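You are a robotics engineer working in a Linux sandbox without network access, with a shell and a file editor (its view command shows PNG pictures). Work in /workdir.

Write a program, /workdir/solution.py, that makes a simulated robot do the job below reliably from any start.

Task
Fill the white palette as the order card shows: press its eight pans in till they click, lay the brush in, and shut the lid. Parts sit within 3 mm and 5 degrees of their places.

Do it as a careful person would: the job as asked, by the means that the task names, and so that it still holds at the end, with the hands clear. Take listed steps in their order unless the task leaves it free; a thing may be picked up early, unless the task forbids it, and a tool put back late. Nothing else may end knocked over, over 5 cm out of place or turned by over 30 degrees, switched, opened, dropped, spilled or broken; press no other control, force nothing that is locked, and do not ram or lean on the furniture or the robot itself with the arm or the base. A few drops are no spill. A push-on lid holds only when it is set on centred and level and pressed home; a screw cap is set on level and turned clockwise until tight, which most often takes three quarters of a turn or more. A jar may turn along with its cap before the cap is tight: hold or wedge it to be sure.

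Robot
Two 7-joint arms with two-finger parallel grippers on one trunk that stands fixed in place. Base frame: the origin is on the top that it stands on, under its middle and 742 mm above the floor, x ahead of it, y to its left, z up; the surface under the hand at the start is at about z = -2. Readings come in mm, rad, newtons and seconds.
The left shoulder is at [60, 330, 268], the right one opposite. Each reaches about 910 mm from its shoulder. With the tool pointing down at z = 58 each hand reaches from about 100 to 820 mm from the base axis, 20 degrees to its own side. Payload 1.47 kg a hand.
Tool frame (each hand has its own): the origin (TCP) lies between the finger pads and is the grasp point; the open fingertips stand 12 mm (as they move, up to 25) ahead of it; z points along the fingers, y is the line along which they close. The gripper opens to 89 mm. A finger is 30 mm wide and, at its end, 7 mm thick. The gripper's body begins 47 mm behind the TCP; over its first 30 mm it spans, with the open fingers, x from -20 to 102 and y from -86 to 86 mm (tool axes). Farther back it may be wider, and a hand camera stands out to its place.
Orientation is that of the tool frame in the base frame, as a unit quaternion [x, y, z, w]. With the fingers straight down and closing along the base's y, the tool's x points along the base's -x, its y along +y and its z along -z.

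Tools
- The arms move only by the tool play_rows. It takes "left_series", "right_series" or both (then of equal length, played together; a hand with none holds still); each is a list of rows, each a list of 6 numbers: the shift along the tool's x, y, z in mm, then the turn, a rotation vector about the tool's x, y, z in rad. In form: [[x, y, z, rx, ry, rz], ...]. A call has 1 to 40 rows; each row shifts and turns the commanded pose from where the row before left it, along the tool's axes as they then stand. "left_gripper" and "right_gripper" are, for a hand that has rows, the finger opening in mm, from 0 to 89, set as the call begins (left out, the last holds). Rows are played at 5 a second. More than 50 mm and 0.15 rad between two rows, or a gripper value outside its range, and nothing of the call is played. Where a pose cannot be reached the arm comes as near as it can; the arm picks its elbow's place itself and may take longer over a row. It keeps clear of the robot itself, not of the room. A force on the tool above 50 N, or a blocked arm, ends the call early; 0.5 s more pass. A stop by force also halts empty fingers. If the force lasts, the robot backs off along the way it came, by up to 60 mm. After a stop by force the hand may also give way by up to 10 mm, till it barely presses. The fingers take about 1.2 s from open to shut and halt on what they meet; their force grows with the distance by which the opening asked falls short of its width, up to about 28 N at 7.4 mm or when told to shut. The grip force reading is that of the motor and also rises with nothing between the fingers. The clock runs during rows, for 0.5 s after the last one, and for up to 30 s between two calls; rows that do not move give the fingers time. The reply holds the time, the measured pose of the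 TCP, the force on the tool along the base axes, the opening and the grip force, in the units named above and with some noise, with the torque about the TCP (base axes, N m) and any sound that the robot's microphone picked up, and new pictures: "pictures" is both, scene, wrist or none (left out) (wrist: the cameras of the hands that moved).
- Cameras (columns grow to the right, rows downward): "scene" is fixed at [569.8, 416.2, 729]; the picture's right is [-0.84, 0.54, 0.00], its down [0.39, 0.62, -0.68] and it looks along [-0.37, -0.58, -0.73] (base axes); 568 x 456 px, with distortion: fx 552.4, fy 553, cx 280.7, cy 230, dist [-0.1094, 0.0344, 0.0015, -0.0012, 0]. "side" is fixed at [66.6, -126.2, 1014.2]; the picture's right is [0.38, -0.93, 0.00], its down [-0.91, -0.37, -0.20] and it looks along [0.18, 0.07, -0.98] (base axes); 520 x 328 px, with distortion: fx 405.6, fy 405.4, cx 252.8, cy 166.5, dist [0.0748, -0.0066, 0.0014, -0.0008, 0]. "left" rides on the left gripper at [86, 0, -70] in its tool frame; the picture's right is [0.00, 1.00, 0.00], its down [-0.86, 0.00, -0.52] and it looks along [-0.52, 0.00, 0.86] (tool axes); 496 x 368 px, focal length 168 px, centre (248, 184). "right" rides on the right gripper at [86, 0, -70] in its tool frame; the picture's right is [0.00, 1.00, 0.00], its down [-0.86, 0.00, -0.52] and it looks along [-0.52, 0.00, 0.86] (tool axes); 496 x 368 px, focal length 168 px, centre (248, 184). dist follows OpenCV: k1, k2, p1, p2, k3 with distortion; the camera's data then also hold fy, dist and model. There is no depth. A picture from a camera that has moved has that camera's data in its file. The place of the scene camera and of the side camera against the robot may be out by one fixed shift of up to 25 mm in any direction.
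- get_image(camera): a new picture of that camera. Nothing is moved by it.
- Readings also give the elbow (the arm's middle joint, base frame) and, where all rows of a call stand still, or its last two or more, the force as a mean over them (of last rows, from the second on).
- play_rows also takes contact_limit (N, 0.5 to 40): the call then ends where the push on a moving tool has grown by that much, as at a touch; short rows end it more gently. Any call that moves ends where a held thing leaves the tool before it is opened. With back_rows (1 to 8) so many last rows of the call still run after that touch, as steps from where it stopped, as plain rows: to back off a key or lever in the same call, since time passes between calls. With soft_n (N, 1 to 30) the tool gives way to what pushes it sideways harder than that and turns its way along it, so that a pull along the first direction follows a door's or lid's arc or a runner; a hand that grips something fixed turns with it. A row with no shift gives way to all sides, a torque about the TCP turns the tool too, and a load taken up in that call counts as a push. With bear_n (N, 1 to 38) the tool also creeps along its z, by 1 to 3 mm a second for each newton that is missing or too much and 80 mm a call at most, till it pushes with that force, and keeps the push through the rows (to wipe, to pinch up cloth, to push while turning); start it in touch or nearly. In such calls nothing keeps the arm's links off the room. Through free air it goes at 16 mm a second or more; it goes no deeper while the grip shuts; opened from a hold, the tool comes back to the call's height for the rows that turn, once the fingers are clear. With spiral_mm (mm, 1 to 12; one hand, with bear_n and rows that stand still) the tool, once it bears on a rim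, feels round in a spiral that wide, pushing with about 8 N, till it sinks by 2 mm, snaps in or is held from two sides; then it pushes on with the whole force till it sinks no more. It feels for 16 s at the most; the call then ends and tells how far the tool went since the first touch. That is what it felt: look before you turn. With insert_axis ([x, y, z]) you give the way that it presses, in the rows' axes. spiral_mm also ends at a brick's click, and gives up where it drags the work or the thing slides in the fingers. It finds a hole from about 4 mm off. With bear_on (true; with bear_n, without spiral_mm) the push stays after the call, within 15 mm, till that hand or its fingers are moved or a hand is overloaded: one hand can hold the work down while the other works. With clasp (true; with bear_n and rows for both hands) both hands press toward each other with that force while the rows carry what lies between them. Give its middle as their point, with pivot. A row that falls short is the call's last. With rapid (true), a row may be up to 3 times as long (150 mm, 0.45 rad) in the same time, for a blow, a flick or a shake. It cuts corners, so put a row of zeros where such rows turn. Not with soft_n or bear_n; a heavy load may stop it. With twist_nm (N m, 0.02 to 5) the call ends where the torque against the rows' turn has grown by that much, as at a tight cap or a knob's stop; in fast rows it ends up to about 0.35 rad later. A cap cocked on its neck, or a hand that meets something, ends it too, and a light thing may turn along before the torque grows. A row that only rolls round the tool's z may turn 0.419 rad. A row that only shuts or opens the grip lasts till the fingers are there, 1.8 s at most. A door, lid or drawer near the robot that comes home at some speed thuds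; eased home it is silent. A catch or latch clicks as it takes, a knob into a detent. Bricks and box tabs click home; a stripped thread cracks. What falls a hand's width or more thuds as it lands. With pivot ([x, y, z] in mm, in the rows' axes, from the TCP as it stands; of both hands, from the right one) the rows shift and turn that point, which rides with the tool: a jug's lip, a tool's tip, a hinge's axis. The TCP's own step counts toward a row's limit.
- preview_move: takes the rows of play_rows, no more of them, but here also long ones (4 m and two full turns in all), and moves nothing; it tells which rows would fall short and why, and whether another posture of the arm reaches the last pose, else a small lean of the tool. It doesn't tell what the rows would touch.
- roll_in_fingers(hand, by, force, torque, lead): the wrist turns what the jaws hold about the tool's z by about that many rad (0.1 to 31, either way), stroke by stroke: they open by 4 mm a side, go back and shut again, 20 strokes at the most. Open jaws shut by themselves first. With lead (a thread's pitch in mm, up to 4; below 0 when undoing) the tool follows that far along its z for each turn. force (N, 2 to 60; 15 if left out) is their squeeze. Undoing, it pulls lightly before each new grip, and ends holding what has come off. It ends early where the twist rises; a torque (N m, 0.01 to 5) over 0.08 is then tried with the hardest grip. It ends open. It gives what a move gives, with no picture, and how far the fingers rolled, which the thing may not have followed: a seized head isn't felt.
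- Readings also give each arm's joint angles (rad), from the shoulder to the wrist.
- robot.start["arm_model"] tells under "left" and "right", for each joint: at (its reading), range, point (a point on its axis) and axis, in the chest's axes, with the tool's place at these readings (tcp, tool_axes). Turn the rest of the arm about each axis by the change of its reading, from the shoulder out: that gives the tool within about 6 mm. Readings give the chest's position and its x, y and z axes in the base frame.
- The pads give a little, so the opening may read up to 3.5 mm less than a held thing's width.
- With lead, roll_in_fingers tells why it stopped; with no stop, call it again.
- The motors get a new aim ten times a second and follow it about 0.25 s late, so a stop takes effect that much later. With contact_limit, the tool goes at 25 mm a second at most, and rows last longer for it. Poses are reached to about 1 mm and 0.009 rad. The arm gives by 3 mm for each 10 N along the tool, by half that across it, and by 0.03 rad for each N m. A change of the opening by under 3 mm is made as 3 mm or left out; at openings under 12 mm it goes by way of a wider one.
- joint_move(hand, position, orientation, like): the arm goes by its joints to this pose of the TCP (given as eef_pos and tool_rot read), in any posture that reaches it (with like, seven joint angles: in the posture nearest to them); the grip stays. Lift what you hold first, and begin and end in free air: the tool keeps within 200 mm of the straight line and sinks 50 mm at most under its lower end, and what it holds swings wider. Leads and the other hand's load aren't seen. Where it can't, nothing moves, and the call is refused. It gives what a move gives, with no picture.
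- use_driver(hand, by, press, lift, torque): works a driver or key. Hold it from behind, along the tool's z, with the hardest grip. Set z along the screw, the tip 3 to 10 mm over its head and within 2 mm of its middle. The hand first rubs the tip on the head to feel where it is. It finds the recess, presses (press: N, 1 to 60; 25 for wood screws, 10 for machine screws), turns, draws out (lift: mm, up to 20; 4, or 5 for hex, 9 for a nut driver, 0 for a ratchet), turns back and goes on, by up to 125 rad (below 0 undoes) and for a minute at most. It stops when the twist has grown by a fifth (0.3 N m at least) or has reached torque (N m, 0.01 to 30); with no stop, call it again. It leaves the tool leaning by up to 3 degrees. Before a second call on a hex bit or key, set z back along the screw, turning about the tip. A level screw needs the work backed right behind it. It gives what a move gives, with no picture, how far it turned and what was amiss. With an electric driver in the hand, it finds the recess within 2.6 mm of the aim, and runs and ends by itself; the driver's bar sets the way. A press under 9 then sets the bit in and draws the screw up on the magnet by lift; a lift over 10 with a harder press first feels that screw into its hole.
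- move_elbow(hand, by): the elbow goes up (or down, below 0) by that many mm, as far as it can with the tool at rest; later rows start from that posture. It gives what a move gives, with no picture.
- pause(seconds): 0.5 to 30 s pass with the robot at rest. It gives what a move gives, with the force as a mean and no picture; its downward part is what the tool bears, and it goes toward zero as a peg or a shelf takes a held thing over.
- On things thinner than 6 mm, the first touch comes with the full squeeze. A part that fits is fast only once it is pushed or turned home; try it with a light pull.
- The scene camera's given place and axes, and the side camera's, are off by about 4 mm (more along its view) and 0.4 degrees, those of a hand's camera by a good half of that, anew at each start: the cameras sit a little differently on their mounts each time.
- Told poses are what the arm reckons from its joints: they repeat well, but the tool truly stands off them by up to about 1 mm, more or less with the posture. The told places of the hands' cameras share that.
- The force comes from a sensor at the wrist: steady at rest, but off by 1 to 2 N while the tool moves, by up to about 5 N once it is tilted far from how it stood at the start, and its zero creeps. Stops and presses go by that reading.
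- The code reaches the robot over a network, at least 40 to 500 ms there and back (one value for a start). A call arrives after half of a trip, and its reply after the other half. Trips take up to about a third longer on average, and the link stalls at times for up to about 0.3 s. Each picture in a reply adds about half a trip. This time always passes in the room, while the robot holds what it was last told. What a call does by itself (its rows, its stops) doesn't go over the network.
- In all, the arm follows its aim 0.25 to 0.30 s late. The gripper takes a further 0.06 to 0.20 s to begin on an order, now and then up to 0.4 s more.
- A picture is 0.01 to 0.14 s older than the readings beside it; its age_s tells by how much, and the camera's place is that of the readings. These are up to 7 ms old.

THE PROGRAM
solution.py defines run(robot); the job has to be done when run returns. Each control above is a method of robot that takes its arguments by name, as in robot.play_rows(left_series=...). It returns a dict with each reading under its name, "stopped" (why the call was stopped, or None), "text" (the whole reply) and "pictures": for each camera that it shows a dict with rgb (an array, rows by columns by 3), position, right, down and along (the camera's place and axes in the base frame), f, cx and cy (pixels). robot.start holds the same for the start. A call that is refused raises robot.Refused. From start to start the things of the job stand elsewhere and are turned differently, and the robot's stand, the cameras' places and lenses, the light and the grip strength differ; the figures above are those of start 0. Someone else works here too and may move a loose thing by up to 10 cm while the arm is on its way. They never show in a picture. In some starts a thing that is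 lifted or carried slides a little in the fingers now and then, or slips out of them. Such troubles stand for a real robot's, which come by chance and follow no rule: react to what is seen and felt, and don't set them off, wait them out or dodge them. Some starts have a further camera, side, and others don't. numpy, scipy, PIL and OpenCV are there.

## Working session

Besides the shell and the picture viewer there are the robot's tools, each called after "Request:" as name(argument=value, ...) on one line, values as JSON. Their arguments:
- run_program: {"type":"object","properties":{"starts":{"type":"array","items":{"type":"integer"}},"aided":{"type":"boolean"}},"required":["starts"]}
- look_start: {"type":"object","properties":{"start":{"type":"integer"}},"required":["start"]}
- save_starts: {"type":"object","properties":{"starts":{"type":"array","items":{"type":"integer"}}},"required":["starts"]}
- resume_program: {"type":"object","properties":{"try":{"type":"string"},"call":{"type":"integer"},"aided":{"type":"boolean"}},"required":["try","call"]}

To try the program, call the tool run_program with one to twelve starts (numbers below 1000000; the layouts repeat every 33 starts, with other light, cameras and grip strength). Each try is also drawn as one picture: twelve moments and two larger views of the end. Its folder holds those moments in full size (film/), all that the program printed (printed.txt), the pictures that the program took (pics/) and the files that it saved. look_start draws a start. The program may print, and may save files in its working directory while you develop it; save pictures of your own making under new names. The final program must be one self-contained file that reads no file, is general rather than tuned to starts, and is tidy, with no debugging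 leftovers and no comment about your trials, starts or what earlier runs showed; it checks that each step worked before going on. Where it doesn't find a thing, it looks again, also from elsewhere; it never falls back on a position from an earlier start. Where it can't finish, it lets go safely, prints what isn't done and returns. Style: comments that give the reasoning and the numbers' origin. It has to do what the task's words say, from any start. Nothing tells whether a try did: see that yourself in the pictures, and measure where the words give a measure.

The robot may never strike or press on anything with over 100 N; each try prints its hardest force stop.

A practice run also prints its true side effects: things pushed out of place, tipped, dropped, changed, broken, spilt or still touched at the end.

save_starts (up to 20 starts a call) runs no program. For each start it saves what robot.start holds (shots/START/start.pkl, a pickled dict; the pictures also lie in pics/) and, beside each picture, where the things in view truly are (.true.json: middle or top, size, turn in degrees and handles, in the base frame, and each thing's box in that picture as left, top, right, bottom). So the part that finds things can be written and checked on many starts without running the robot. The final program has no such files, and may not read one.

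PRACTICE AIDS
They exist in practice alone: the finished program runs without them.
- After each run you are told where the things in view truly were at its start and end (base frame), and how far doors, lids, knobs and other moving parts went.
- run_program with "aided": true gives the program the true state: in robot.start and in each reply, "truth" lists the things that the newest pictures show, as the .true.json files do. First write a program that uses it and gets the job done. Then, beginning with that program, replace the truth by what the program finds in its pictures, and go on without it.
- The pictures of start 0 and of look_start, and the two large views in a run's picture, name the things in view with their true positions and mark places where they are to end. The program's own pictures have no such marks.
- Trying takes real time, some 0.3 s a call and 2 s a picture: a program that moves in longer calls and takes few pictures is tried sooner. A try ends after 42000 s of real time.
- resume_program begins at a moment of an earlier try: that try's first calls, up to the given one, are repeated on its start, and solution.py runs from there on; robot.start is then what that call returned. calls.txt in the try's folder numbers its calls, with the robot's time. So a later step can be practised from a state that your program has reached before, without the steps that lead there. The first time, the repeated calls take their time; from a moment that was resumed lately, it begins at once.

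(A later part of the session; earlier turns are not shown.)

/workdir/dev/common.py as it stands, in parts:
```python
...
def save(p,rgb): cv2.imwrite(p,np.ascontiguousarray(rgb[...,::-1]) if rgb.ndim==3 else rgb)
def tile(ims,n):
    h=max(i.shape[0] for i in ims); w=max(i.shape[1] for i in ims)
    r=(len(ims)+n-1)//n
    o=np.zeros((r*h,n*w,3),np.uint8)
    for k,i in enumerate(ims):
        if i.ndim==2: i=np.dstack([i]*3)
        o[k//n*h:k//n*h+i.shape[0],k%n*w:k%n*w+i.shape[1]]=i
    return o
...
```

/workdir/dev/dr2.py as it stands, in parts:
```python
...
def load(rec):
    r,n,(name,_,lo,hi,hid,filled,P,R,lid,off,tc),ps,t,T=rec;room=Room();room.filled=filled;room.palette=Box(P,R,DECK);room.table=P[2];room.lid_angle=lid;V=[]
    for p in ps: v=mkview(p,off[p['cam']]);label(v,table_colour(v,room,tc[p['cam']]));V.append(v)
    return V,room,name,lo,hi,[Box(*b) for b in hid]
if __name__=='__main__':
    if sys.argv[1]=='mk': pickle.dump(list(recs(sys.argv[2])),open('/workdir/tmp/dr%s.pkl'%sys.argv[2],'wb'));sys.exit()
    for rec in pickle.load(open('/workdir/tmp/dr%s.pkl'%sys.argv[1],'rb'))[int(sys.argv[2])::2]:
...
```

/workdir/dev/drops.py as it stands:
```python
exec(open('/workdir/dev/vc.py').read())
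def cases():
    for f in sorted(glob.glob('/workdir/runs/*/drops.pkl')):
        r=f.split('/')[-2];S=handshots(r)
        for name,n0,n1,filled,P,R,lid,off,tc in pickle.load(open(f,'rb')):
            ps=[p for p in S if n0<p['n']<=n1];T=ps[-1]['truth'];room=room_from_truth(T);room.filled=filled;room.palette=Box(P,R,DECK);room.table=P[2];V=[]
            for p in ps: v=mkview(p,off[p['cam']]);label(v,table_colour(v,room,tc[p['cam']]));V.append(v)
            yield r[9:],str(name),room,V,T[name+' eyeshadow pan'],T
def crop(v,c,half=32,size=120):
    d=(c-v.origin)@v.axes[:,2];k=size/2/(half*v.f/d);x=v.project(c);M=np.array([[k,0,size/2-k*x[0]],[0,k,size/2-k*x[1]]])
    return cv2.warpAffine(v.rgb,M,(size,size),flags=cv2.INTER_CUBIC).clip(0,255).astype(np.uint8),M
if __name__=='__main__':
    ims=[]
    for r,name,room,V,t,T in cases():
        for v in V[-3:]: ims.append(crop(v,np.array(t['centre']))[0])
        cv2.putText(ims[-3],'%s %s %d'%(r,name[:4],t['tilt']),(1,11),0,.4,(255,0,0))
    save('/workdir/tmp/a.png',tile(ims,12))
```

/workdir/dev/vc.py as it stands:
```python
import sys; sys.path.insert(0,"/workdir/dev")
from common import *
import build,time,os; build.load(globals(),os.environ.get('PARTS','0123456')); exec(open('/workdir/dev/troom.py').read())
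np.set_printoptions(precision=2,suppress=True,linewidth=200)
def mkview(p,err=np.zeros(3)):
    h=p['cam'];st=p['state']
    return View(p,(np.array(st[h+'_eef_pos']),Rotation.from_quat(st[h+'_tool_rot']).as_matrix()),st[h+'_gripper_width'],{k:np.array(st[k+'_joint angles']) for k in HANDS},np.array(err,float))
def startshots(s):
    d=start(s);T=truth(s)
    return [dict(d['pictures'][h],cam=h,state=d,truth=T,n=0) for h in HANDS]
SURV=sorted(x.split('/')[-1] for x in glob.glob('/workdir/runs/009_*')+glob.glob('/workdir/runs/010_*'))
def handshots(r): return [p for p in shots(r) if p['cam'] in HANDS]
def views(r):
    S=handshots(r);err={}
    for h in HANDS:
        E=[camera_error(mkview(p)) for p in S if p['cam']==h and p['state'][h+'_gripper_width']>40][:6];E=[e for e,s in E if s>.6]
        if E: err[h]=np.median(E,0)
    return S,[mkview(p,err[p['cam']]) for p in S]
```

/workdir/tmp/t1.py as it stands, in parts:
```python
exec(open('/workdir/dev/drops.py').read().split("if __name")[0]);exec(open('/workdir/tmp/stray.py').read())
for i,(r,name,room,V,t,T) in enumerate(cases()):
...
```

```bash
cd /workdir && cat > tmp/t7.py <<'E'
exec(open('/workdir/dev/dr2.py').read().split("if __name")[0]);exec('def crop'+open('/workdir/dev/drops.py').read().split("if __name")[0].split('def crop')[1])
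ims=[]
for rec in pickle.load(open('/workdir/tmp/dr%s.pkl'%sys.argv[1],'rb')):
    if '%s:%d'%(rec[0][9:],rec[1]) in sys.argv[2:]:
        V=load(rec)[0]
        for v in V: ims.append(crop(v,np.array(rec[4]['centre']),40,150)[0])
        cv2.putText(ims[-3],'%d'%rec[1],(1,11),0,.4,(255,0,0))
save('/workdir/tmp/a.png',tile(ims,9))
E
python tmp/t7.py 025 17:65 17:92 17:98 17:117 17:393 17:400; grep "^hit" tmp/o | awk '$7<100' | sed -E 's/\[[^]]*\]//g; s/hit //; s/ (90|89) +true//; s/, \)/)/' | tr '\n' ';'
```

```text
9 253 brown 0.31 10 (180, 10) e0 False;9 318 brown 0.29 20 (90, 20) e1 True;9 410 teal 0.65 10 (0, 10) e0 True;9 438 teal 0.74 10 (0, 10) e1 True;9 513 orange 0.49 10 (180, 10) e1 False;9 544 orange 0.61 10 (180, 10) e1 False;9 587 orange 0.34 20 (90, 20) e1 True;9 621 orange 0.65 10 (0, 10) e1 True;9 2544 pink 0.71 10 (0, 10) e1 True;17 71 white 0.21 10 (90, 20) e5 False;17 131 white 0.23 20 (90, 20) e1 True;17 315 pink 0.37 20 (90, 20) e1 False;17 347 pink 0.80 10 (0, 10) e0 True;17 2660 black 0.52 10 (180, 10) e0 False;17 2692 black 0.28 20 (90, 20) e2 True;17 2730 black 0.37 10 (0, 10) e1 True;17 2787 purple 0.66 10 (0, 10) e1 True;17 2818 purple 0.66 10 (0, 10) e1 True;17 2887 brown 0.63 10 (0, 10) e1 True;17 2982 teal 0.71 10 (0, 10) e0 True;32 50 white 0.57 10 (0, 10) e1 True;32 105 pink 0.34 20 (90, 20) e0 False;32 141 pink 0.42 20 (90, 20) e1 False;32 178 pink 0.79 10 (0, 10) e0 True;32 232 gold 0.65 10 (0, 10) e1 True;32 262 gold 0.58 10 (0, 10) e1 True;32 340 orange 0.28 20 (90, 20) e2 False;32 384 orange 0.61 10 (0, 10) e1 True;32 466 teal 0.30 20 (90, 20) e1 False;32 509 teal 0.67 10 (0, 10) e0 True;32 1058 purple 0.68 10 (0, 10) e0 True;32 1177 black 0.35 20 (90, 20) e1 True;32 1216 black 0.46 10 (0, 10) e1 True;
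```

View /workdir/tmp/a.png

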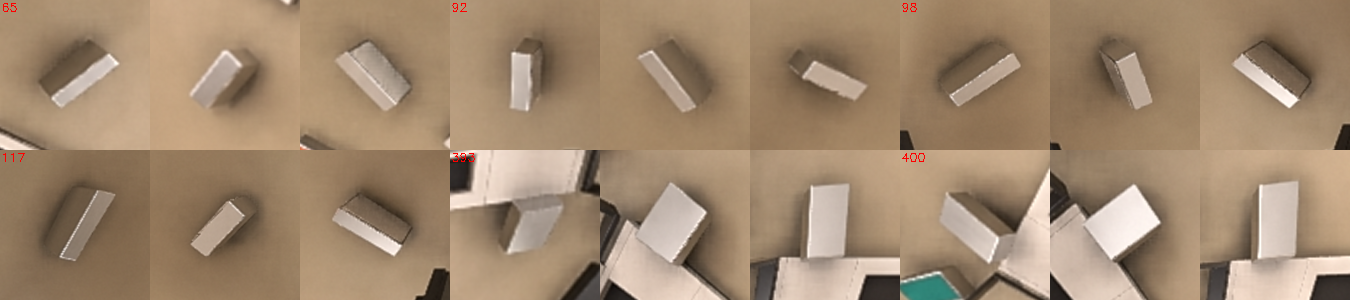

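```bash
cd /workdir && wc -l src/* && cat src/s0_head.py src/s1_geom.py src/s2_plan.py
```

```text
    44 src/s0_head.py
   163 src/s1_geom.py
   483 src/s2_plan.py
   159 src/s3_arms.py
   148 src/s4_view.py
   402 src/s5_scene.py
   246 src/s6_eyes.py
   420 src/s7_job.py
  2065 total
"""Fill the eyeshadow palette as the order card shows, lay the brush in and shut the lid.

Lengths are in mm, angles in rad and forces in N. The file has four parts:
geometry of the arms, motion planning, vision, and the job itself.
"""
import collections
import contextlib
import copy
import itertools

import cv2
import numpy as np
from scipy import ndimage
from scipy.optimize import least_squares, linear_sum_assignment
from scipy.sparse.csgraph import dijkstra
from scipy.spatial.transform import Rotation
from scipy.special import ndtr

# ---------------------------------------------------------------------------------------------
# Sizes of the parts, measured in close-up pictures and by touch. The palette's frame has its
# origin on the table under the middle of the deck, u along the row of wells, v toward the hinge.
# ---------------------------------------------------------------------------------------------
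DECK = np.array([206., 92., 8.])
WELL = np.array([21., 35.])
WELL_U = np.arange(-84., 85., 24.)
WELL_V = -22.5
TROUGH = np.array([132.4, 40.])
TROUGH_V = 22.3
HINGE = np.array([0., 47., 9.5])
LID_LENGTH, LID_THICKNESS = 93., 9.5
LID_OPEN, LID_STOP = np.radians([126, 135])
PAN = np.array([20., 34., 10.])
BRUSH = np.array([128., 12., 12.])
HANDLE = np.array([70., 12.])
BRUSH_STAND = np.array([70., 36., 15.])
CARD_WIDTH, CARD_LENGTH, CARD_SLOPE = 420., 300., np.radians(62)
SWATCH = np.array([36., 64.])
SWATCH_U, SWATCH_V = 44.5 * np.arange(-3.5, 4), 132.  # on the card's face, from the middle of its foot

UP = np.array([0., 0., 1.])


class Setback(Exception):
    """A step didn't work out; the job takes a new look and tries again."""


# =============================================================================================
# Geometry of the arms
# =============================================================================================
# From robot.start["arm_model"]: joints turn about z and y by turns, LINKS leads from each joint
# to the next, and the left arm is the right one's mirror image.
HANDS = ('left', 'right')
OTHER = {'left': 'right', 'right': 'left'}
SIDE = {'left': 1., 'right': -1.}
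SHOULDER = {hand: np.array([60., 330. * SIDE[hand], 268.]) for hand in HANDS}
SENSE = {'left': np.array([-1., 1, -1, 1, -1, 1, -1]), 'right': np.ones(7)}
LINKS = np.array([[0, 0, 0], [0, 0, 0], [0, 0, 293], [52.5, 0, 0], [-77.5, 0, 342.5], [0, 0, 0],
                  [-76, 0, 97]])
TOOL_LENGTH = 149.8
JOINT_MIN = np.array([-3.054, -2.024, -3.054, -.052, -3.054, -1.658, -3.054])
JOINT_MAX = np.array([3.054, 2.059, 3.054, 3.159, 3.054, 3.106, 3.054])
# Rows that run the last joint into its stop make the elbow swing down, hence its wide margin.
JOINT_MARGIN = np.array([.1, .08, .1, .03, .1, .08, .22])


def turn(axis, angle):
    """Rotation matrices about coordinate axis 0, 1 or 2."""
    angle = np.asarray(angle, float)
    R = np.zeros(angle.shape + (3, 3))
    i, j = (axis + 1) % 3, (axis + 2) % 3
    R[..., axis, axis] = 1
    R[..., i, i] = R[..., j, j] = np.cos(angle)
    R[..., j, i] = np.sin(angle)
    R[..., i, j] = -np.sin(angle)
    return R


def wrap(angle, period=2 * np.pi):
    return (angle + period / 2) % period - period / 2


def heading(vector):
    return np.arctan2(vector[1], vector[0])


def pointing_down(yaw, tilt=0.):
    """Tool axes with the camera's side toward yaw; a positive tilt leans the hand away from it."""
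    return turn(2, yaw) @ np.diag([1., -1, -1]) @ turn(1, tilt)


def finger_reach(opening):
    """How far the fingertips stand ahead of the TCP: they swing on links 55 mm long."""
    return np.sqrt(55 ** 2 - (opening / 2 - 9) ** 2) - 29.7


def low_corner(R, opening):
    """From the TCP to the fingertips' lowest point, or to their middle if they are level."""
    return R @ [-15 * np.sign(R[2, 0].round(1)), 0, finger_reach(opening)]


def link_frames(hand, q):
    """Origins and axes of the seven links and, last, of the tool, for one posture or many."""
    q = np.asarray(q) * SENSE[hand]
    p, R, frames = SHOULDER[hand], np.broadcast_to(np.eye(3), q.shape[:-1] + (3, 3)), []
    for i in range(7):
        p = p + R @ LINKS[i]
        R = R @ turn(1 if i % 2 else 2, q[..., i])
        frames.append((p, R))
    return frames + [(p + R[..., 2] * TOOL_LENGTH, R * [-1, -1, 1])]


def postures(hand, p, R, step=.03):
    """All postures that reach a pose, in closed form for each sampled angle of the last joint."""
    upright = wrap(heading(p - SHOULDER[hand]) - heading(R[:, 1]) - np.pi / 2)
    q7 = np.arange(-3., 3., step) + (upright + 3) % step
    R6 = (R * [-1, -1, 1]) @ turn(2, -q7)
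    wrist = p - R[:, 2] * TOOL_LENGTH - R6 @ LINKS[6] - SHOULDER[hand]
    span = np.linalg.norm(wrist, axis=1, keepdims=True)
    # The distance from shoulder to wrist fixes the elbow's angle.
    upper, fore = LINKS[2] + LINKS[3], LINKS[4]
    bend = (span[:, 0] ** 2 - upper @ upper - fore @ fore) / (2 * np.sqrt(upper @ upper * fore @ fore))
    q4 = np.arccos(np.clip(bend, -1, 1)) + np.arctan2(upper[0], upper[2]) - np.arctan2(fore[0], fore[2])
    R4 = turn(1, q4)
    line = (upper + R4 @ fore) / span
    across = np.broadcast_to([0., 1, 0], line.shape)
    plane = np.stack([line, across, np.cross(line, across)], -1)
    # The arm's plane swivels about that line until the forearm is square to the sixth axis.
    forearm = np.einsum('nji,nj->ni', plane, R4[..., 2])
    e1 = wrist / span
    along = (R6[..., 1] * e1).sum(1, keepdims=True)
    square = R6[..., 1] - along * e1
    size = np.linalg.norm(square, axis=1, keepdims=True) + 1e-9
    square /= size
    cosine = -forearm[:, :1] * along / (forearm[:, 2:] * size + 1e-12)
    valid = (abs(bend) < .99) & (abs(cosine[:, 0]) < 1)
    found = []
    for swivel in (1, -1):
        e3 = cosine * square + swivel * np.sqrt(np.clip(1 - cosine ** 2, 0, 1)) * np.cross(e1, square)
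        R3 = np.stack([e1, np.cross(e3, e1), e3], -1) @ plane.transpose(0, 2, 1)
        W = (R3 @ R4).transpose(0, 2, 1) @ R6
        q5, q6 = np.arctan2(-W[:, 0, 1], W[:, 1, 1]), np.arctan2(-W[:, 2, 0], W[:, 2, 2])
        for s in (1, -1):
            q1, q3 = np.arctan2(s * R3[:, 1, 2], s * R3[:, 0, 2]), np.arctan2(s * R3[:, 2, 1], -s * R3[:, 2, 0])
            q2 = s * np.arccos(np.clip(R3[:, 2, 2], -1, 1))
            found.append(np.stack([q1, q2, q3, q4, q5, q6, q7], 1)[valid] * SENSE[hand])
    q = np.concatenate(found)
    return q[((q > JOINT_MIN + JOINT_MARGIN) & (q < JOINT_MAX - JOINT_MARGIN)).all(1)]


def strain(q):
    """How far a posture is from the plain one: elbow up and the whole arm in one upright plane."""
    return q[..., 2] ** 2 + .3 * q[..., 4] ** 2


def plain_posture(hand, p, R):
    q = postures(hand, p, R)
    return q[np.argmin(strain(q))] if len(q) else None


def nearest_posture(hand, p, R, like):
    q = postures(hand, p, R, .015)
    return q[np.argmin(((q - like) ** 2).sum(1))] if len(q) else None


def capsule(a, b, radius):
    """Spheres (x, y, z, radius) along a line, close enough together to pass for a rod."""
    count = int(np.linalg.norm(np.subtract(b, a)) / (.8 * radius)) + 2
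    return np.linspace([*a, radius], [*b, radius], count)


# The right arm's outline as (link, end, end, radius), fitted to pictures of the robot.
ARM_SHAPE = [(0, (0, 0, -225), (0, 0, 0), 49), (1, (0, 0, 0), (0, 76, 0), 48),
             (1, (0, 82, 0), (0, 72, 105), 40), (1, (0, 55, 110), (0, 0, 110), 45),
             (1, (0, 0, 140), (0, 0, 175), 45), (2, (0, 0, -88), (52.5, 0, 0), 45),
             (3, (0, -36, 0), (0, -70, 0), 44), (3, (0, -85, 0), (-77.5, -80, 100), 34),
             (3, (-77.5, -65, 100), (-77.5, 0, 100), 42), (4, (0, 0, -210), (0, 0, -150), 40),
             (4, (0, -15, -130), (0, -62, -70), 30), (4, (0, -62, -46), (0, -62, 0), 30),
             (4, (0, -52, 0), (0, -26, 0), 39), (5, (0, 0, 0), (-76, 0, -5), 40),
             (5, (-76, 0, 25), (-76, 0, 85), 40)]
ARM_SPHERES = [np.concatenate([capsule(*rod) for k, *rod in ARM_SHAPE if k == link]) for link in range(6)]
# The robot's own guard halts an arm about 5 mm from itself and 30 mm from the other arm.
ARM_ROOM, ROOM_BETWEEN_ARMS = 7., 33.


def hand_spheres(opening):
    """The gripper with its camera, in the tool frame. All but the fingers have 3 mm to spare."""
    y, z = opening / 2, finger_reach(opening)
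    finger = [(x, y + 3.5, z - 3.5, 3.7) for x in (-12, -4, 4, 12)]
    finger += [(x, y + 6.5, z - back, 7.5) for x in (-8, 8) for back in (15, 27, 39)]
    finger += [(0, y + 13, z - 51, 17), (0, y + 27, z - 69, 20), (0, 40 + y / 2, -68, 20),
               (0, 28, -69, 25), (0, 14, -100, 40), (0, 42, -135, 16)]
    body = [(0, 0, -69, 25), (0, 0, -135, 42), (-42, 0, -95, 26), (-42, 0, -122, 26),
            (92, 0, -82, 29), (62, 0, -104, 18)]
    return np.concatenate([finger, np.multiply(finger, [1, -1, 1, 1]), body])


def placed(spheres, p, R):
    return p[..., None, :] + spheres[:, :3] @ np.swapaxes(R, -1, -2)


def arm_spheres(hand, q, tool):
    """Centres (posture, sphere, xyz) and radii of an arm and of the spheres on its tool."""
    frames = link_frames(hand, np.atleast_2d(q))
    mirror = [1, -SIDE[hand], 1, 1]
    centres = [placed(spheres * mirror, *frame) for spheres, frame in zip(ARM_SPHERES, frames)]
    radii = [spheres[:, 3] for spheres in ARM_SPHERES]
    return np.concatenate(centres + [placed(tool, *frames[-1])], 1), np.concatenate(radii + [tool[:, 3]])


# =============================================================================================
# The room and the ways through it
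# =============================================================================================
class Box:
    """A thing or an obstacle: its middle, axes and size. Rounding turns it into a cylinder."""

    def __init__(self, p, R, size, rounding=0.):
        self.p, self.R, self.size = np.array(p, float), np.array(R, float), np.array(size, float)
        self.rounding = rounding

    @property
    def yaw(self):
        return heading(self.R[:, 1]) - np.pi / 2

    def at(self, *local):
        return self.p + self.R @ np.array(local, float)

    def local(self, points):
        return (points - self.p) @ self.R

    def spheres(self):
        """Spheres that fill the box, in its own frame."""
        r = self.size.min() / 2
        ticks = [np.linspace(r - side / 2, side / 2 - r, int(np.ceil(side / r / 2))) for side in self.size]
        return np.array([(*centre, r) for centre in itertools.product(*ticks)])


def box_distance(points, boxes):
    """Distance from each point to the nearest of the boxes, negative inside."""
    nearest = np.full(points.shape[:-1], np.inf)
    for box in boxes:
        x, y, z = np.moveaxis(abs(box.local(points)) - box.size / 2 + [box.rounding, box.rounding, 0], -1, 0)
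        flat = np.hypot(x.clip(0), y.clip(0)) + np.maximum(x, y).clip(None, 0) - box.rounding
        nearest = np.minimum(nearest, np.hypot(flat.clip(0), z.clip(0)) + np.maximum(flat, z).clip(None, 0))
    return nearest


def sphere_gap(a, radii_a, b, radii_b):
    """Smallest gap between two sets of spheres, for each posture."""
    squared = (a * a).sum(-1)[..., None] + (b * b).sum(-1)[..., None, :] - 2 * a @ np.swapaxes(b, -1, -2)
    return (np.sqrt(squared.clip(0)) - radii_a[:, None] - radii_b).min((-1, -2))


# The robot's fixed parts: the camera mast (foot, neck, plate, leaning pole), then each arm's
# flange and the sockets behind it.
STAND = [Box((0, 0, 25), np.eye(3), (114, 114, 54), 57), Box((0, 0, 75), np.eye(3), (96, 96, 56), 48),
         Box((-25, 0, 109), np.eye(3), (192, 58, 22)), Box((-69, 0, 370), turn(1, -.23), (44, 44, 520), 10)]
STAND += [Box((60, 330 * side, 6), np.eye(3), (128, 128, 24), 64) for side in (1, -1)]
STAND += [Box((2, 330 * side, 55), np.eye(3), (44, 70, 60)) for side in (1, -1)]
# Round the arms' feet the robot's guard keeps to coarser shapes; preview_move shows their size.
GUARDED = STAND + [Box((x, 330 * side, z), np.eye(3), size, rounding) for side in (1, -1)
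                   for x, z, size, rounding in ((60, 50, (125, 125, 110), 31), (20, 61, (104, 116, 55), 52))]


class Room:
    """What is known about the table and the things on it."""

    def __init__(self):
        self.table = -5.  # a first guess, as the robot stands on the table; vision and touch refine it
        self.things = {}  # the loose things by name
        self.rolls = collections.Counter()  # the quarter turns that a fallen pan needs to lie powder up
        self.palette = None
        self.lid_angle = None
        self.lid_sags = True  # left leaning back, it sinks to its stop as the palette is worked on
        self.filled = set()  # the wells with a pan in them
        self.fixed = []  # the card, the cartons and whatever else must stay untouched
        self.posture = {}
        self.failed = collections.Counter()

    @contextlib.contextmanager
    def trying(self, *way):
        """Counts a setback against a way of doing a step, given from the general to the particular."""
        try:
            yield
        except Setback:
            self.failed.update(way[:length] for length in range(2, len(way) + 1))
            raise

    def doubt(self, *way):
        """What a way costs for the setbacks that it and its kin have had, so that others get their turn."""
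        return .5 * sum(self.failed[way[:length]] for length in range(2, len(way) + 1))

    def changed(self, **changes):
        """A copy for trying out a plan."""
        room = copy.copy(self)
        room.things, room.posture = dict(self.things), dict(self.posture)
        vars(room).update(changes)
        return room

    def lid(self, angle=None):
        R = self.palette.R @ turn(0, -(self.lid_angle if angle is None else angle))
        length = LID_LENGTH + 6  # with its tab
        return Box(self.palette.at(*HINGE) + R @ [0, -length / 2, LID_THICKNESS / 2], R,
                   (DECK[0], length, LID_THICKNESS))

    def deck(self, height=16.):
        """The palette's base; by default as high as the pans and the brush stand in it."""
        return Box(self.palette.at(0, 0, height / 2), self.palette.R, (*DECK[:2], height))

    def seat(self, well, bottom=4.):
        """A pan in its well, or for None the brush in its trough, with its bottom that high."""
        if well is None:
            return Box(self.palette.at(0, TROUGH_V, bottom + BRUSH[2] / 2), self.palette.R, BRUSH)
        return Box(self.palette.at(WELL_U[well], WELL_V, bottom + PAN[2] / 2), self.palette.R, PAN)

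    def over_deck(self, point):
        """Whether a pan with its middle there must lie at least partly on the palette."""
        return (abs(self.palette.local(point))[:2] < DECK[:2] / 2 + 8).all()

    def obstacles(self, ignore=()):
        named = dict(self.things)
        if self.palette is not None:
< truncated lines 332-414 >
...1), spare)
        return ((room.clearance(hand, q, tool) >= np.maximum(need, min(end_gap.min() - 1, 0)))
                & (abs(q[:, None] - refused).max(2) > .1).all(1))

    if free(between(hand, start, goal)).all():
        return short_legs(hand, start, goal)
    # A roadmap of random postures, whose legs are checked only once a shortest way uses them.
    nodes = [start, goal]
    for (q, p, R), rise in itertools.product(zip(ends, end_p, end_R), (25, 60, 110, 180)):
        nodes += [nearest_posture(hand, p + rise * UP, R, q), nearest_posture(hand, p - rise * R[:, 2], R, q)]
    nodes = [q for q in nodes if q is not None]
    rng, blocked, clear = np.random.default_rng(0), set(), set()
    bearings = [heading(p - SHOULDER[hand]) for p in end_p]
    for widen in (.2, .5, 1., 1.):
        for _ in range(30):
            bearing = rng.uniform(min(bearings) - widen, max(bearings) + widen)
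            p = SHOULDER[hand] + turn(2, bearing)[:, 0] * rng.uniform(190, 560)
            p[2] = end_p[:, 2].min() + rng.uniform(0, 350 * widen)
            q = plain_posture(hand, p, pointing_down(bearing))
            if q is not None:
                q[6] = rng.choice([start[6], goal[6], rng.uniform(*sorted(ends[:, 6]))])
                nodes += [q] if free(q[None])[0] else []
        q = np.array(nodes)
        p = link_frames(hand, q)[-1][0] * [1, 1, 2]  # climbing counts double, so loads stay low
        length = np.linalg.norm(p[:, None] - p, axis=2) + 100 * abs(q[:, None] - q).max(2) + 100
        for _ in range(150):
            for i, j in blocked:
                length[i, j] = length[j, i] = 0
            before = dijkstra(length, indices=1, return_predecessors=True)[1]
            if before[0] < 0:
                break
            way = [0]
            while way[-1] != 1:
                way.append(before[way[-1]])
            for leg in zip(way, way[1:]):
                if leg not in clear and not free(between(hand, q[leg[0]], q[leg[1]])).all():
                    blocked.add(leg)
                    break
                clear.add(leg)
            else:
                return [stop for i, j in zip(way, way[1:]) for stop in short_legs(hand, q[i], q[j])]
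    return None


# Postures of an idle arm, upright and folded outward. Its shoulder bulges by 124 mm on one side,
# which these turn outward, backward or forward, out of the working arm's way.
PARKS = [np.array([q1, q2, -np.pi / 2 - q1, 2. - lean, 0, np.pi - 2, 0])
         for q1, q2, lean in ((-2.9, .25, .06), (1.3, -.25, .25), (-1.57, .25, .25))]


def parks(room, hand):
    """The parks for an arm, beginning with the one that it is in, if any."""
    return sorted(PARKS, key=lambda park: abs(park - room.posture[hand]).max() > .3)


class Reach:
    """A way to bring one hand to a pose: straight in from a point above, where it can look first."""

    def __init__(self, hand, p, R, opening, ignore, back, posture, cost, other):
        self.hand, self.p, self.R, self.opening = hand, p, R, opening
        self.ignore = ignore  # what the hand may touch there
        self.back, self.posture = back, posture  # from the pose to that point, and the joints there
        self.cost, self.other = cost, other  # other is the idle arm's park


def plan_reach(room, hand, p, R, opening, ignore=(), back=40.):
    """How a hand can get to a pose with the other arm parked; None if it can't."""
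    tool, ignore, other = hand_spheres(opening), ('table', *ignore), OTHER[hand]
    if (box_distance(placed(tool, p, R), room.obstacles(ignore)) < tool[:, 3]).any():
        return None
    best = None
    for rank, park in enumerate(parks(room, other)):
        extra = .3 if rank else .15 * (abs(park - room.posture[other]).max() > .3)
        if best is not None and best.cost < extra + .1:
            break
        trial = room.changed(posture={**room.posture, other: park})
        found = best_posture(trial, hand, p, R, tool, ignore)
        if found is None or (best is not None and best.cost <= found[1] + extra):
            continue
        for far, way in itertools.product((back, .6 * back), (-R[:, 2], UP)):
            q = follow(trial, hand, found[0], R, p + np.outer([.25, .5, .75, 1], far * way), tool, ignore)
            if q is not None:
                best = Reach(hand, p, R, opening, ignore, far * way, q, found[1] + extra + .5 * (far < back), park)
                break
    return best


class Grip:
    """How a hand holds a thing.

    quarter counts quarter turns about the vertical, and shift moves the thing along the pads.
    A final grip is one in which it goes into the palette: the fingertips then stay 3 mm above
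    its bottom, since a pan sinks 2.5 mm into its well before it meets the catch. In a rolling
    grip a pan is laid down a quarter turn on, with that face up which looked along its x.
    """

    def __init__(self, quarter, tilt, shift, final, rolling=False):
        self.quarter, self.tilt, self.shift, self.final, self.rolling = quarter, tilt, shift, final, rolling
        self.tip_gap = 3. if final else 1.5

    def width(self, thing):
        return thing.size[1 - self.quarter % 2]

    def pose(self, thing):
        yaw = thing.yaw + self.quarter * np.pi / 2
        R, width = pointing_down(yaw, self.tilt), self.width(thing)
        # Tilted fingers hold with their low corner, so that part of the pad goes to the middle.
        p = thing.p - self.shift * turn(2, yaw)[:, 0] - R @ [-10 * np.sin(2 * self.tilt), 0, finger_reach(width) - 4]
        p[2] = thing.p[2] - thing.size[2] / 2 + self.tip_gap - low_corner(R, width)[2]
        return p, R


Option = collections.namedtuple('Option', 'cost grip reach')
NO_OPTION = Option(np.inf, None, None)


def cheapest(options):
    return min(options, key=lambda option: option.cost, default=NO_OPTION)


def press_pose(room, well, grip):
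    """Where the shut fingers press a pan that was set in with that grip."""
    seat = room.seat(well, 5.5)
    p, R = grip.pose(seat)
    top = seat.at(0, 0, PAN[2] / 2) - low_corner(R, 0)
    return (top if grip.tilt else np.r_[p[:2], top[2]]), R


def plan_places(room, well, hands=HANDS):
    """The ways to set a pan into its well, or the brush into its trough."""
    seat, options = room.seat(well, 5.5), []
    for tilt, hand, quarter in itertools.product((0, .25, -.25, .45, .6), hands, (0, 2)):
        # Steep tilts are for wells right by the robot; they lean the way that keeps the camera on top.
        if tilt > .3 and cheapest(options).cost < 2 * tilt:
            break
        # The fingers are 10 mm wider than a pan and would land on its neighbour, so they stand out
        # toward an empty well. Tilted ones clear both neighbours.
        for side in [0] if tilt or well is None else [side for side in (1, -1) if well + side not in room.filled]:
            grip = Grip(quarter, tilt, 4 * side * (quarter - 1), True)
            reach = plan_reach(room, hand, *grip.pose(seat), grip.width(seat) + 7, ('deck',))
            if reach and (well is None or plan_reach(room, hand, *press_pose(room, well, grip), 0, ('deck',))):
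                options.append(Option(reach.cost + 2 * abs(tilt) + room.doubt(well, hand, tilt, quarter), grip, reach))
    return options


def plan_pick(room, name, hand, grip):
    """The way to take a thing in one grip, with the fingers as wide as its neighbours allow."""
    thing = room.things[name]
    ignore = (name, 'deck') if room.over_deck(thing.p) else (name,)
    for extra, play in ((0, 14), (.7, 8)):
        reach = plan_reach(room, hand, *grip.pose(thing), grip.width(thing) + play, ignore)
        if reach is not None:
            return Option(reach.cost + extra + room.doubt(name, hand, grip.tilt, grip.quarter), grip, reach)
    return NO_OPTION


def plan_onward_pick(room, name, places):
    """The best way to take a thing so that it can go straight on to one of the places, or be righted."""
    if room.rolls[name]:
        # The hand leans toward the powder and holds the pan by its upper corner, so that the
        # fingertips stand out by only 2.5 mm beyond the face on which it is to lie.
        grip = Grip(0, -.55, room.things[name].size[0] / 2 - 20, False, rolling=True)
        pick = cheapest(plan_pick(room, name, hand, grip) for hand in HANDS)
        return pick._replace(cost=pick.cost + cheapest(places).cost)
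    best, tried = NO_OPTION, set()
    for place in sorted(places, key=lambda option: option.cost):
        hand, tilt, shift = hold = place.reach.hand, place.grip.tilt, place.grip.shift
        if hold in tried or place.cost > best.cost - .1:
            continue
        tried.add(hold)
        pick = cheapest(plan_pick(room, name, hand, Grip(quarter, tilt, shift, True)) for quarter in (0, 2))
        best = cheapest([best, pick._replace(cost=pick.cost + place.cost)])
    return best


def plan_any_pick(room, name, limit):
    """The best way to take a thing anyhow, for less than limit."""
    quarters = (0, 2) if name == 'brush' or room.rolls[name] == 1 else range(4)  # no finger on the powder
    shifts = (0, 22, -22) if name == 'brush' else (0, 5, -5, 10, -10)
    best = NO_OPTION
    for tilt, shift, quarter, hand in itertools.product((0, .25, -.25, .45, -.45, .65, -.62, .8), shifts, quarters, HANDS):
        extra = 2 * abs(tilt) + abs(shift) / 20
        if extra + .1 < min(limit, best.cost):
            pick = plan_pick(room, name, hand, Grip(quarter, tilt, shift, False))
            best = cheapest([best, pick._replace(cost=pick.cost + extra)])
    return best


def lies_flat(room, name):
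    """False for a thing on the palette, and for a brush that may lean on something."""
    thing = room.things[name]
    if name != 'brush':
        return not room.over_deck(thing.p)
    axis = np.linspace(thing.at(-62, 0, 0), thing.at(62, 0, 0), 20)
    return box_distance(axis, room.obstacles((name,))[len(GUARDED):]).min() > 2


def plan_fetch(room, name, well):
    """The best next step toward putting a thing in, as (Option, angle for the lid).

    A grip that isn't final means laying the thing aside and taking it anew, which costs 1.2;
    swinging the lid out of the way or back costs 1.
    """
    bare = room.changed()
    del bare.things[name]
    open_angle = LID_OPEN if room.lid_angle < LID_OPEN - .12 else room.lid_angle
    open_places = plan_places(bare.changed(lid_angle=open_angle), well)
    best, best_angle = NO_OPTION, room.lid_angle
    for angle in [room.lid_angle] + [a for a in (open_angle, 1.75, 1.4, 1.05, .8) if abs(a - room.lid_angle) > .1]:
        swing = float(angle != room.lid_angle)
        if swing + cheapest(open_places).cost >= best.cost:
            break
        trial = room.changed(lid_angle=angle)
        places = open_places if angle == open_angle else plan_places(bare.changed(lid_angle=angle), well)
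        pick = plan_onward_pick(trial, name, places) if lies_flat(room, name) else NO_OPTION
        later = 1.2 + min(cheapest(places).cost, cheapest(open_places).cost + 1)
        aside = plan_any_pick(trial, name, min(pick.cost, best.cost - swing) - later)
        pick = cheapest([pick, aside._replace(cost=aside.cost + later)])
        if pick.cost + swing < best.cost:
            best, best_angle = pick._replace(cost=pick.cost + swing), angle
    return best, best_angle


def spot_name(point):
    return tuple(point[:2] // 60)


def plan_aside(room, held, carried):
    """A free spot for the thing in the hand, from which it can be taken in the grip that it needs next."""
    hand, name, well, grip, load = held
    # Whichever way the table stands, it covers this area between the arms.
    spots = np.array([(x, y, room.table + load.size[2] / 2) for x in range(150, 401, 15) for y in range(-270, 271, 15)])
    space = np.minimum(*(box_distance(spots + height * UP, room.obstacles()) for height in (0, 70)))
    space -= load.size.max() / 2
    merit = space.clip(None, 75) - .04 * np.linalg.norm(spots - carried.p, axis=1) - 1e3 * (space < 15)
    after = room.changed(lid_angle=max(room.lid_angle, LID_OPEN - .03))
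    places, best = plan_places(after, well), NO_OPTION
    while merit.max() > -500 and best.cost > cheapest(places).cost + .6:
        spot = spots[merit.argmax()]
        merit[np.linalg.norm(spots - spot, axis=1) < 60] = -1e3
        for spin in np.radians([0, 45, -45, 90, -90, 135, -135, 180]):
            after.things[name] = thing = Box(spot, turn(2, carried.yaw + spin), load.size)
            R, width = thing.R @ load.R.T, grip.width(thing)
            p = spot - R @ load.p
            p[2] = max(p[2], room.table - low_corner(R, width)[2])
            reach = plan_reach(room, hand, p, R, width + 10)
            if reach is not None and reach.cost < best.cost:
                onward = min(plan_onward_pick(after, name, places).cost, 20)
                best = cheapest([best, Option(reach.cost + onward + .05 * abs(spin) + 2 * room.doubt('spot', spot_name(reach.p)), grip, reach)])
    return best


def lid_push(room, angle, closing, u, R):
    """The TCP of shut fingers that push the lid at that angle, 14 mm in from its free edge."""
    F, v = room.palette.R @ turn(0, -angle), room.palette.R[:, 1]
    rim = room.palette.at(u, *HINGE[1:]) + F @ [0, -LID_LENGTH - 2, LID_THICKNESS * closing]
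    # They push the edge with their side, except where the lid's top faces up at them.
    tip = rim + 14 * (F[:, 1] if closing and F[:, 2] @ R[:, 2] < 0 else R[:, 2])
    tip += (1 if closing else -1) * (abs(v @ R[:, :2]) @ [15, 8]) * v
    return tip - R[:, 2] * finger_reach(0) + 15 * abs(R[2, 0]) * UP


def plan_lid(room, target):
    """How to push the lid along its arc to an angle, as (Reach, u, quarter), or None."""
    sense = np.sign(target - room.lid_angle)
    angles = np.linspace(room.lid_angle, target, 5)
    room = room.changed(lid_sags=False)
    choices = itertools.product((0, .3, -.3), (0, 45, -45, 92, -92), (.17, .1), range(4), HANDS)
    best, least = None, np.inf
    for tilt, u, run_up, quarter, hand in choices:
        extra = 2 * abs(tilt) + abs(u) / 120 + .5 * (run_up < .17) + room.doubt('lid', hand, u, quarter)
        if extra + .1 >= least:
            continue
        R = pointing_down(room.palette.yaw + quarter * np.pi / 2, tilt)
        reach = plan_reach(room, hand, lid_push(room, angles[0] - sense * run_up, sense < 0, u, R), R, 0)
        if reach is None or reach.cost + extra >= least:
            continue
        q, trial = reach.posture, room.changed(posture={**room.posture, OTHER[hand]: reach.other})
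        for angle in angles:
            # The lid is taken to be a little ahead, so that the intended touch doesn't count.
            trial.lid_angle, p = angle + .12 * sense, lid_push(room, angle, sense < 0, u, R)
            q = follow(trial, hand, q, R, [p - 30 * R[:, 2], p], hand_spheres(0), ('deck',))
            if q is None:
                break
        else:
            best, least = (reach, u, quarter), reach.cost + extra
    return best
```

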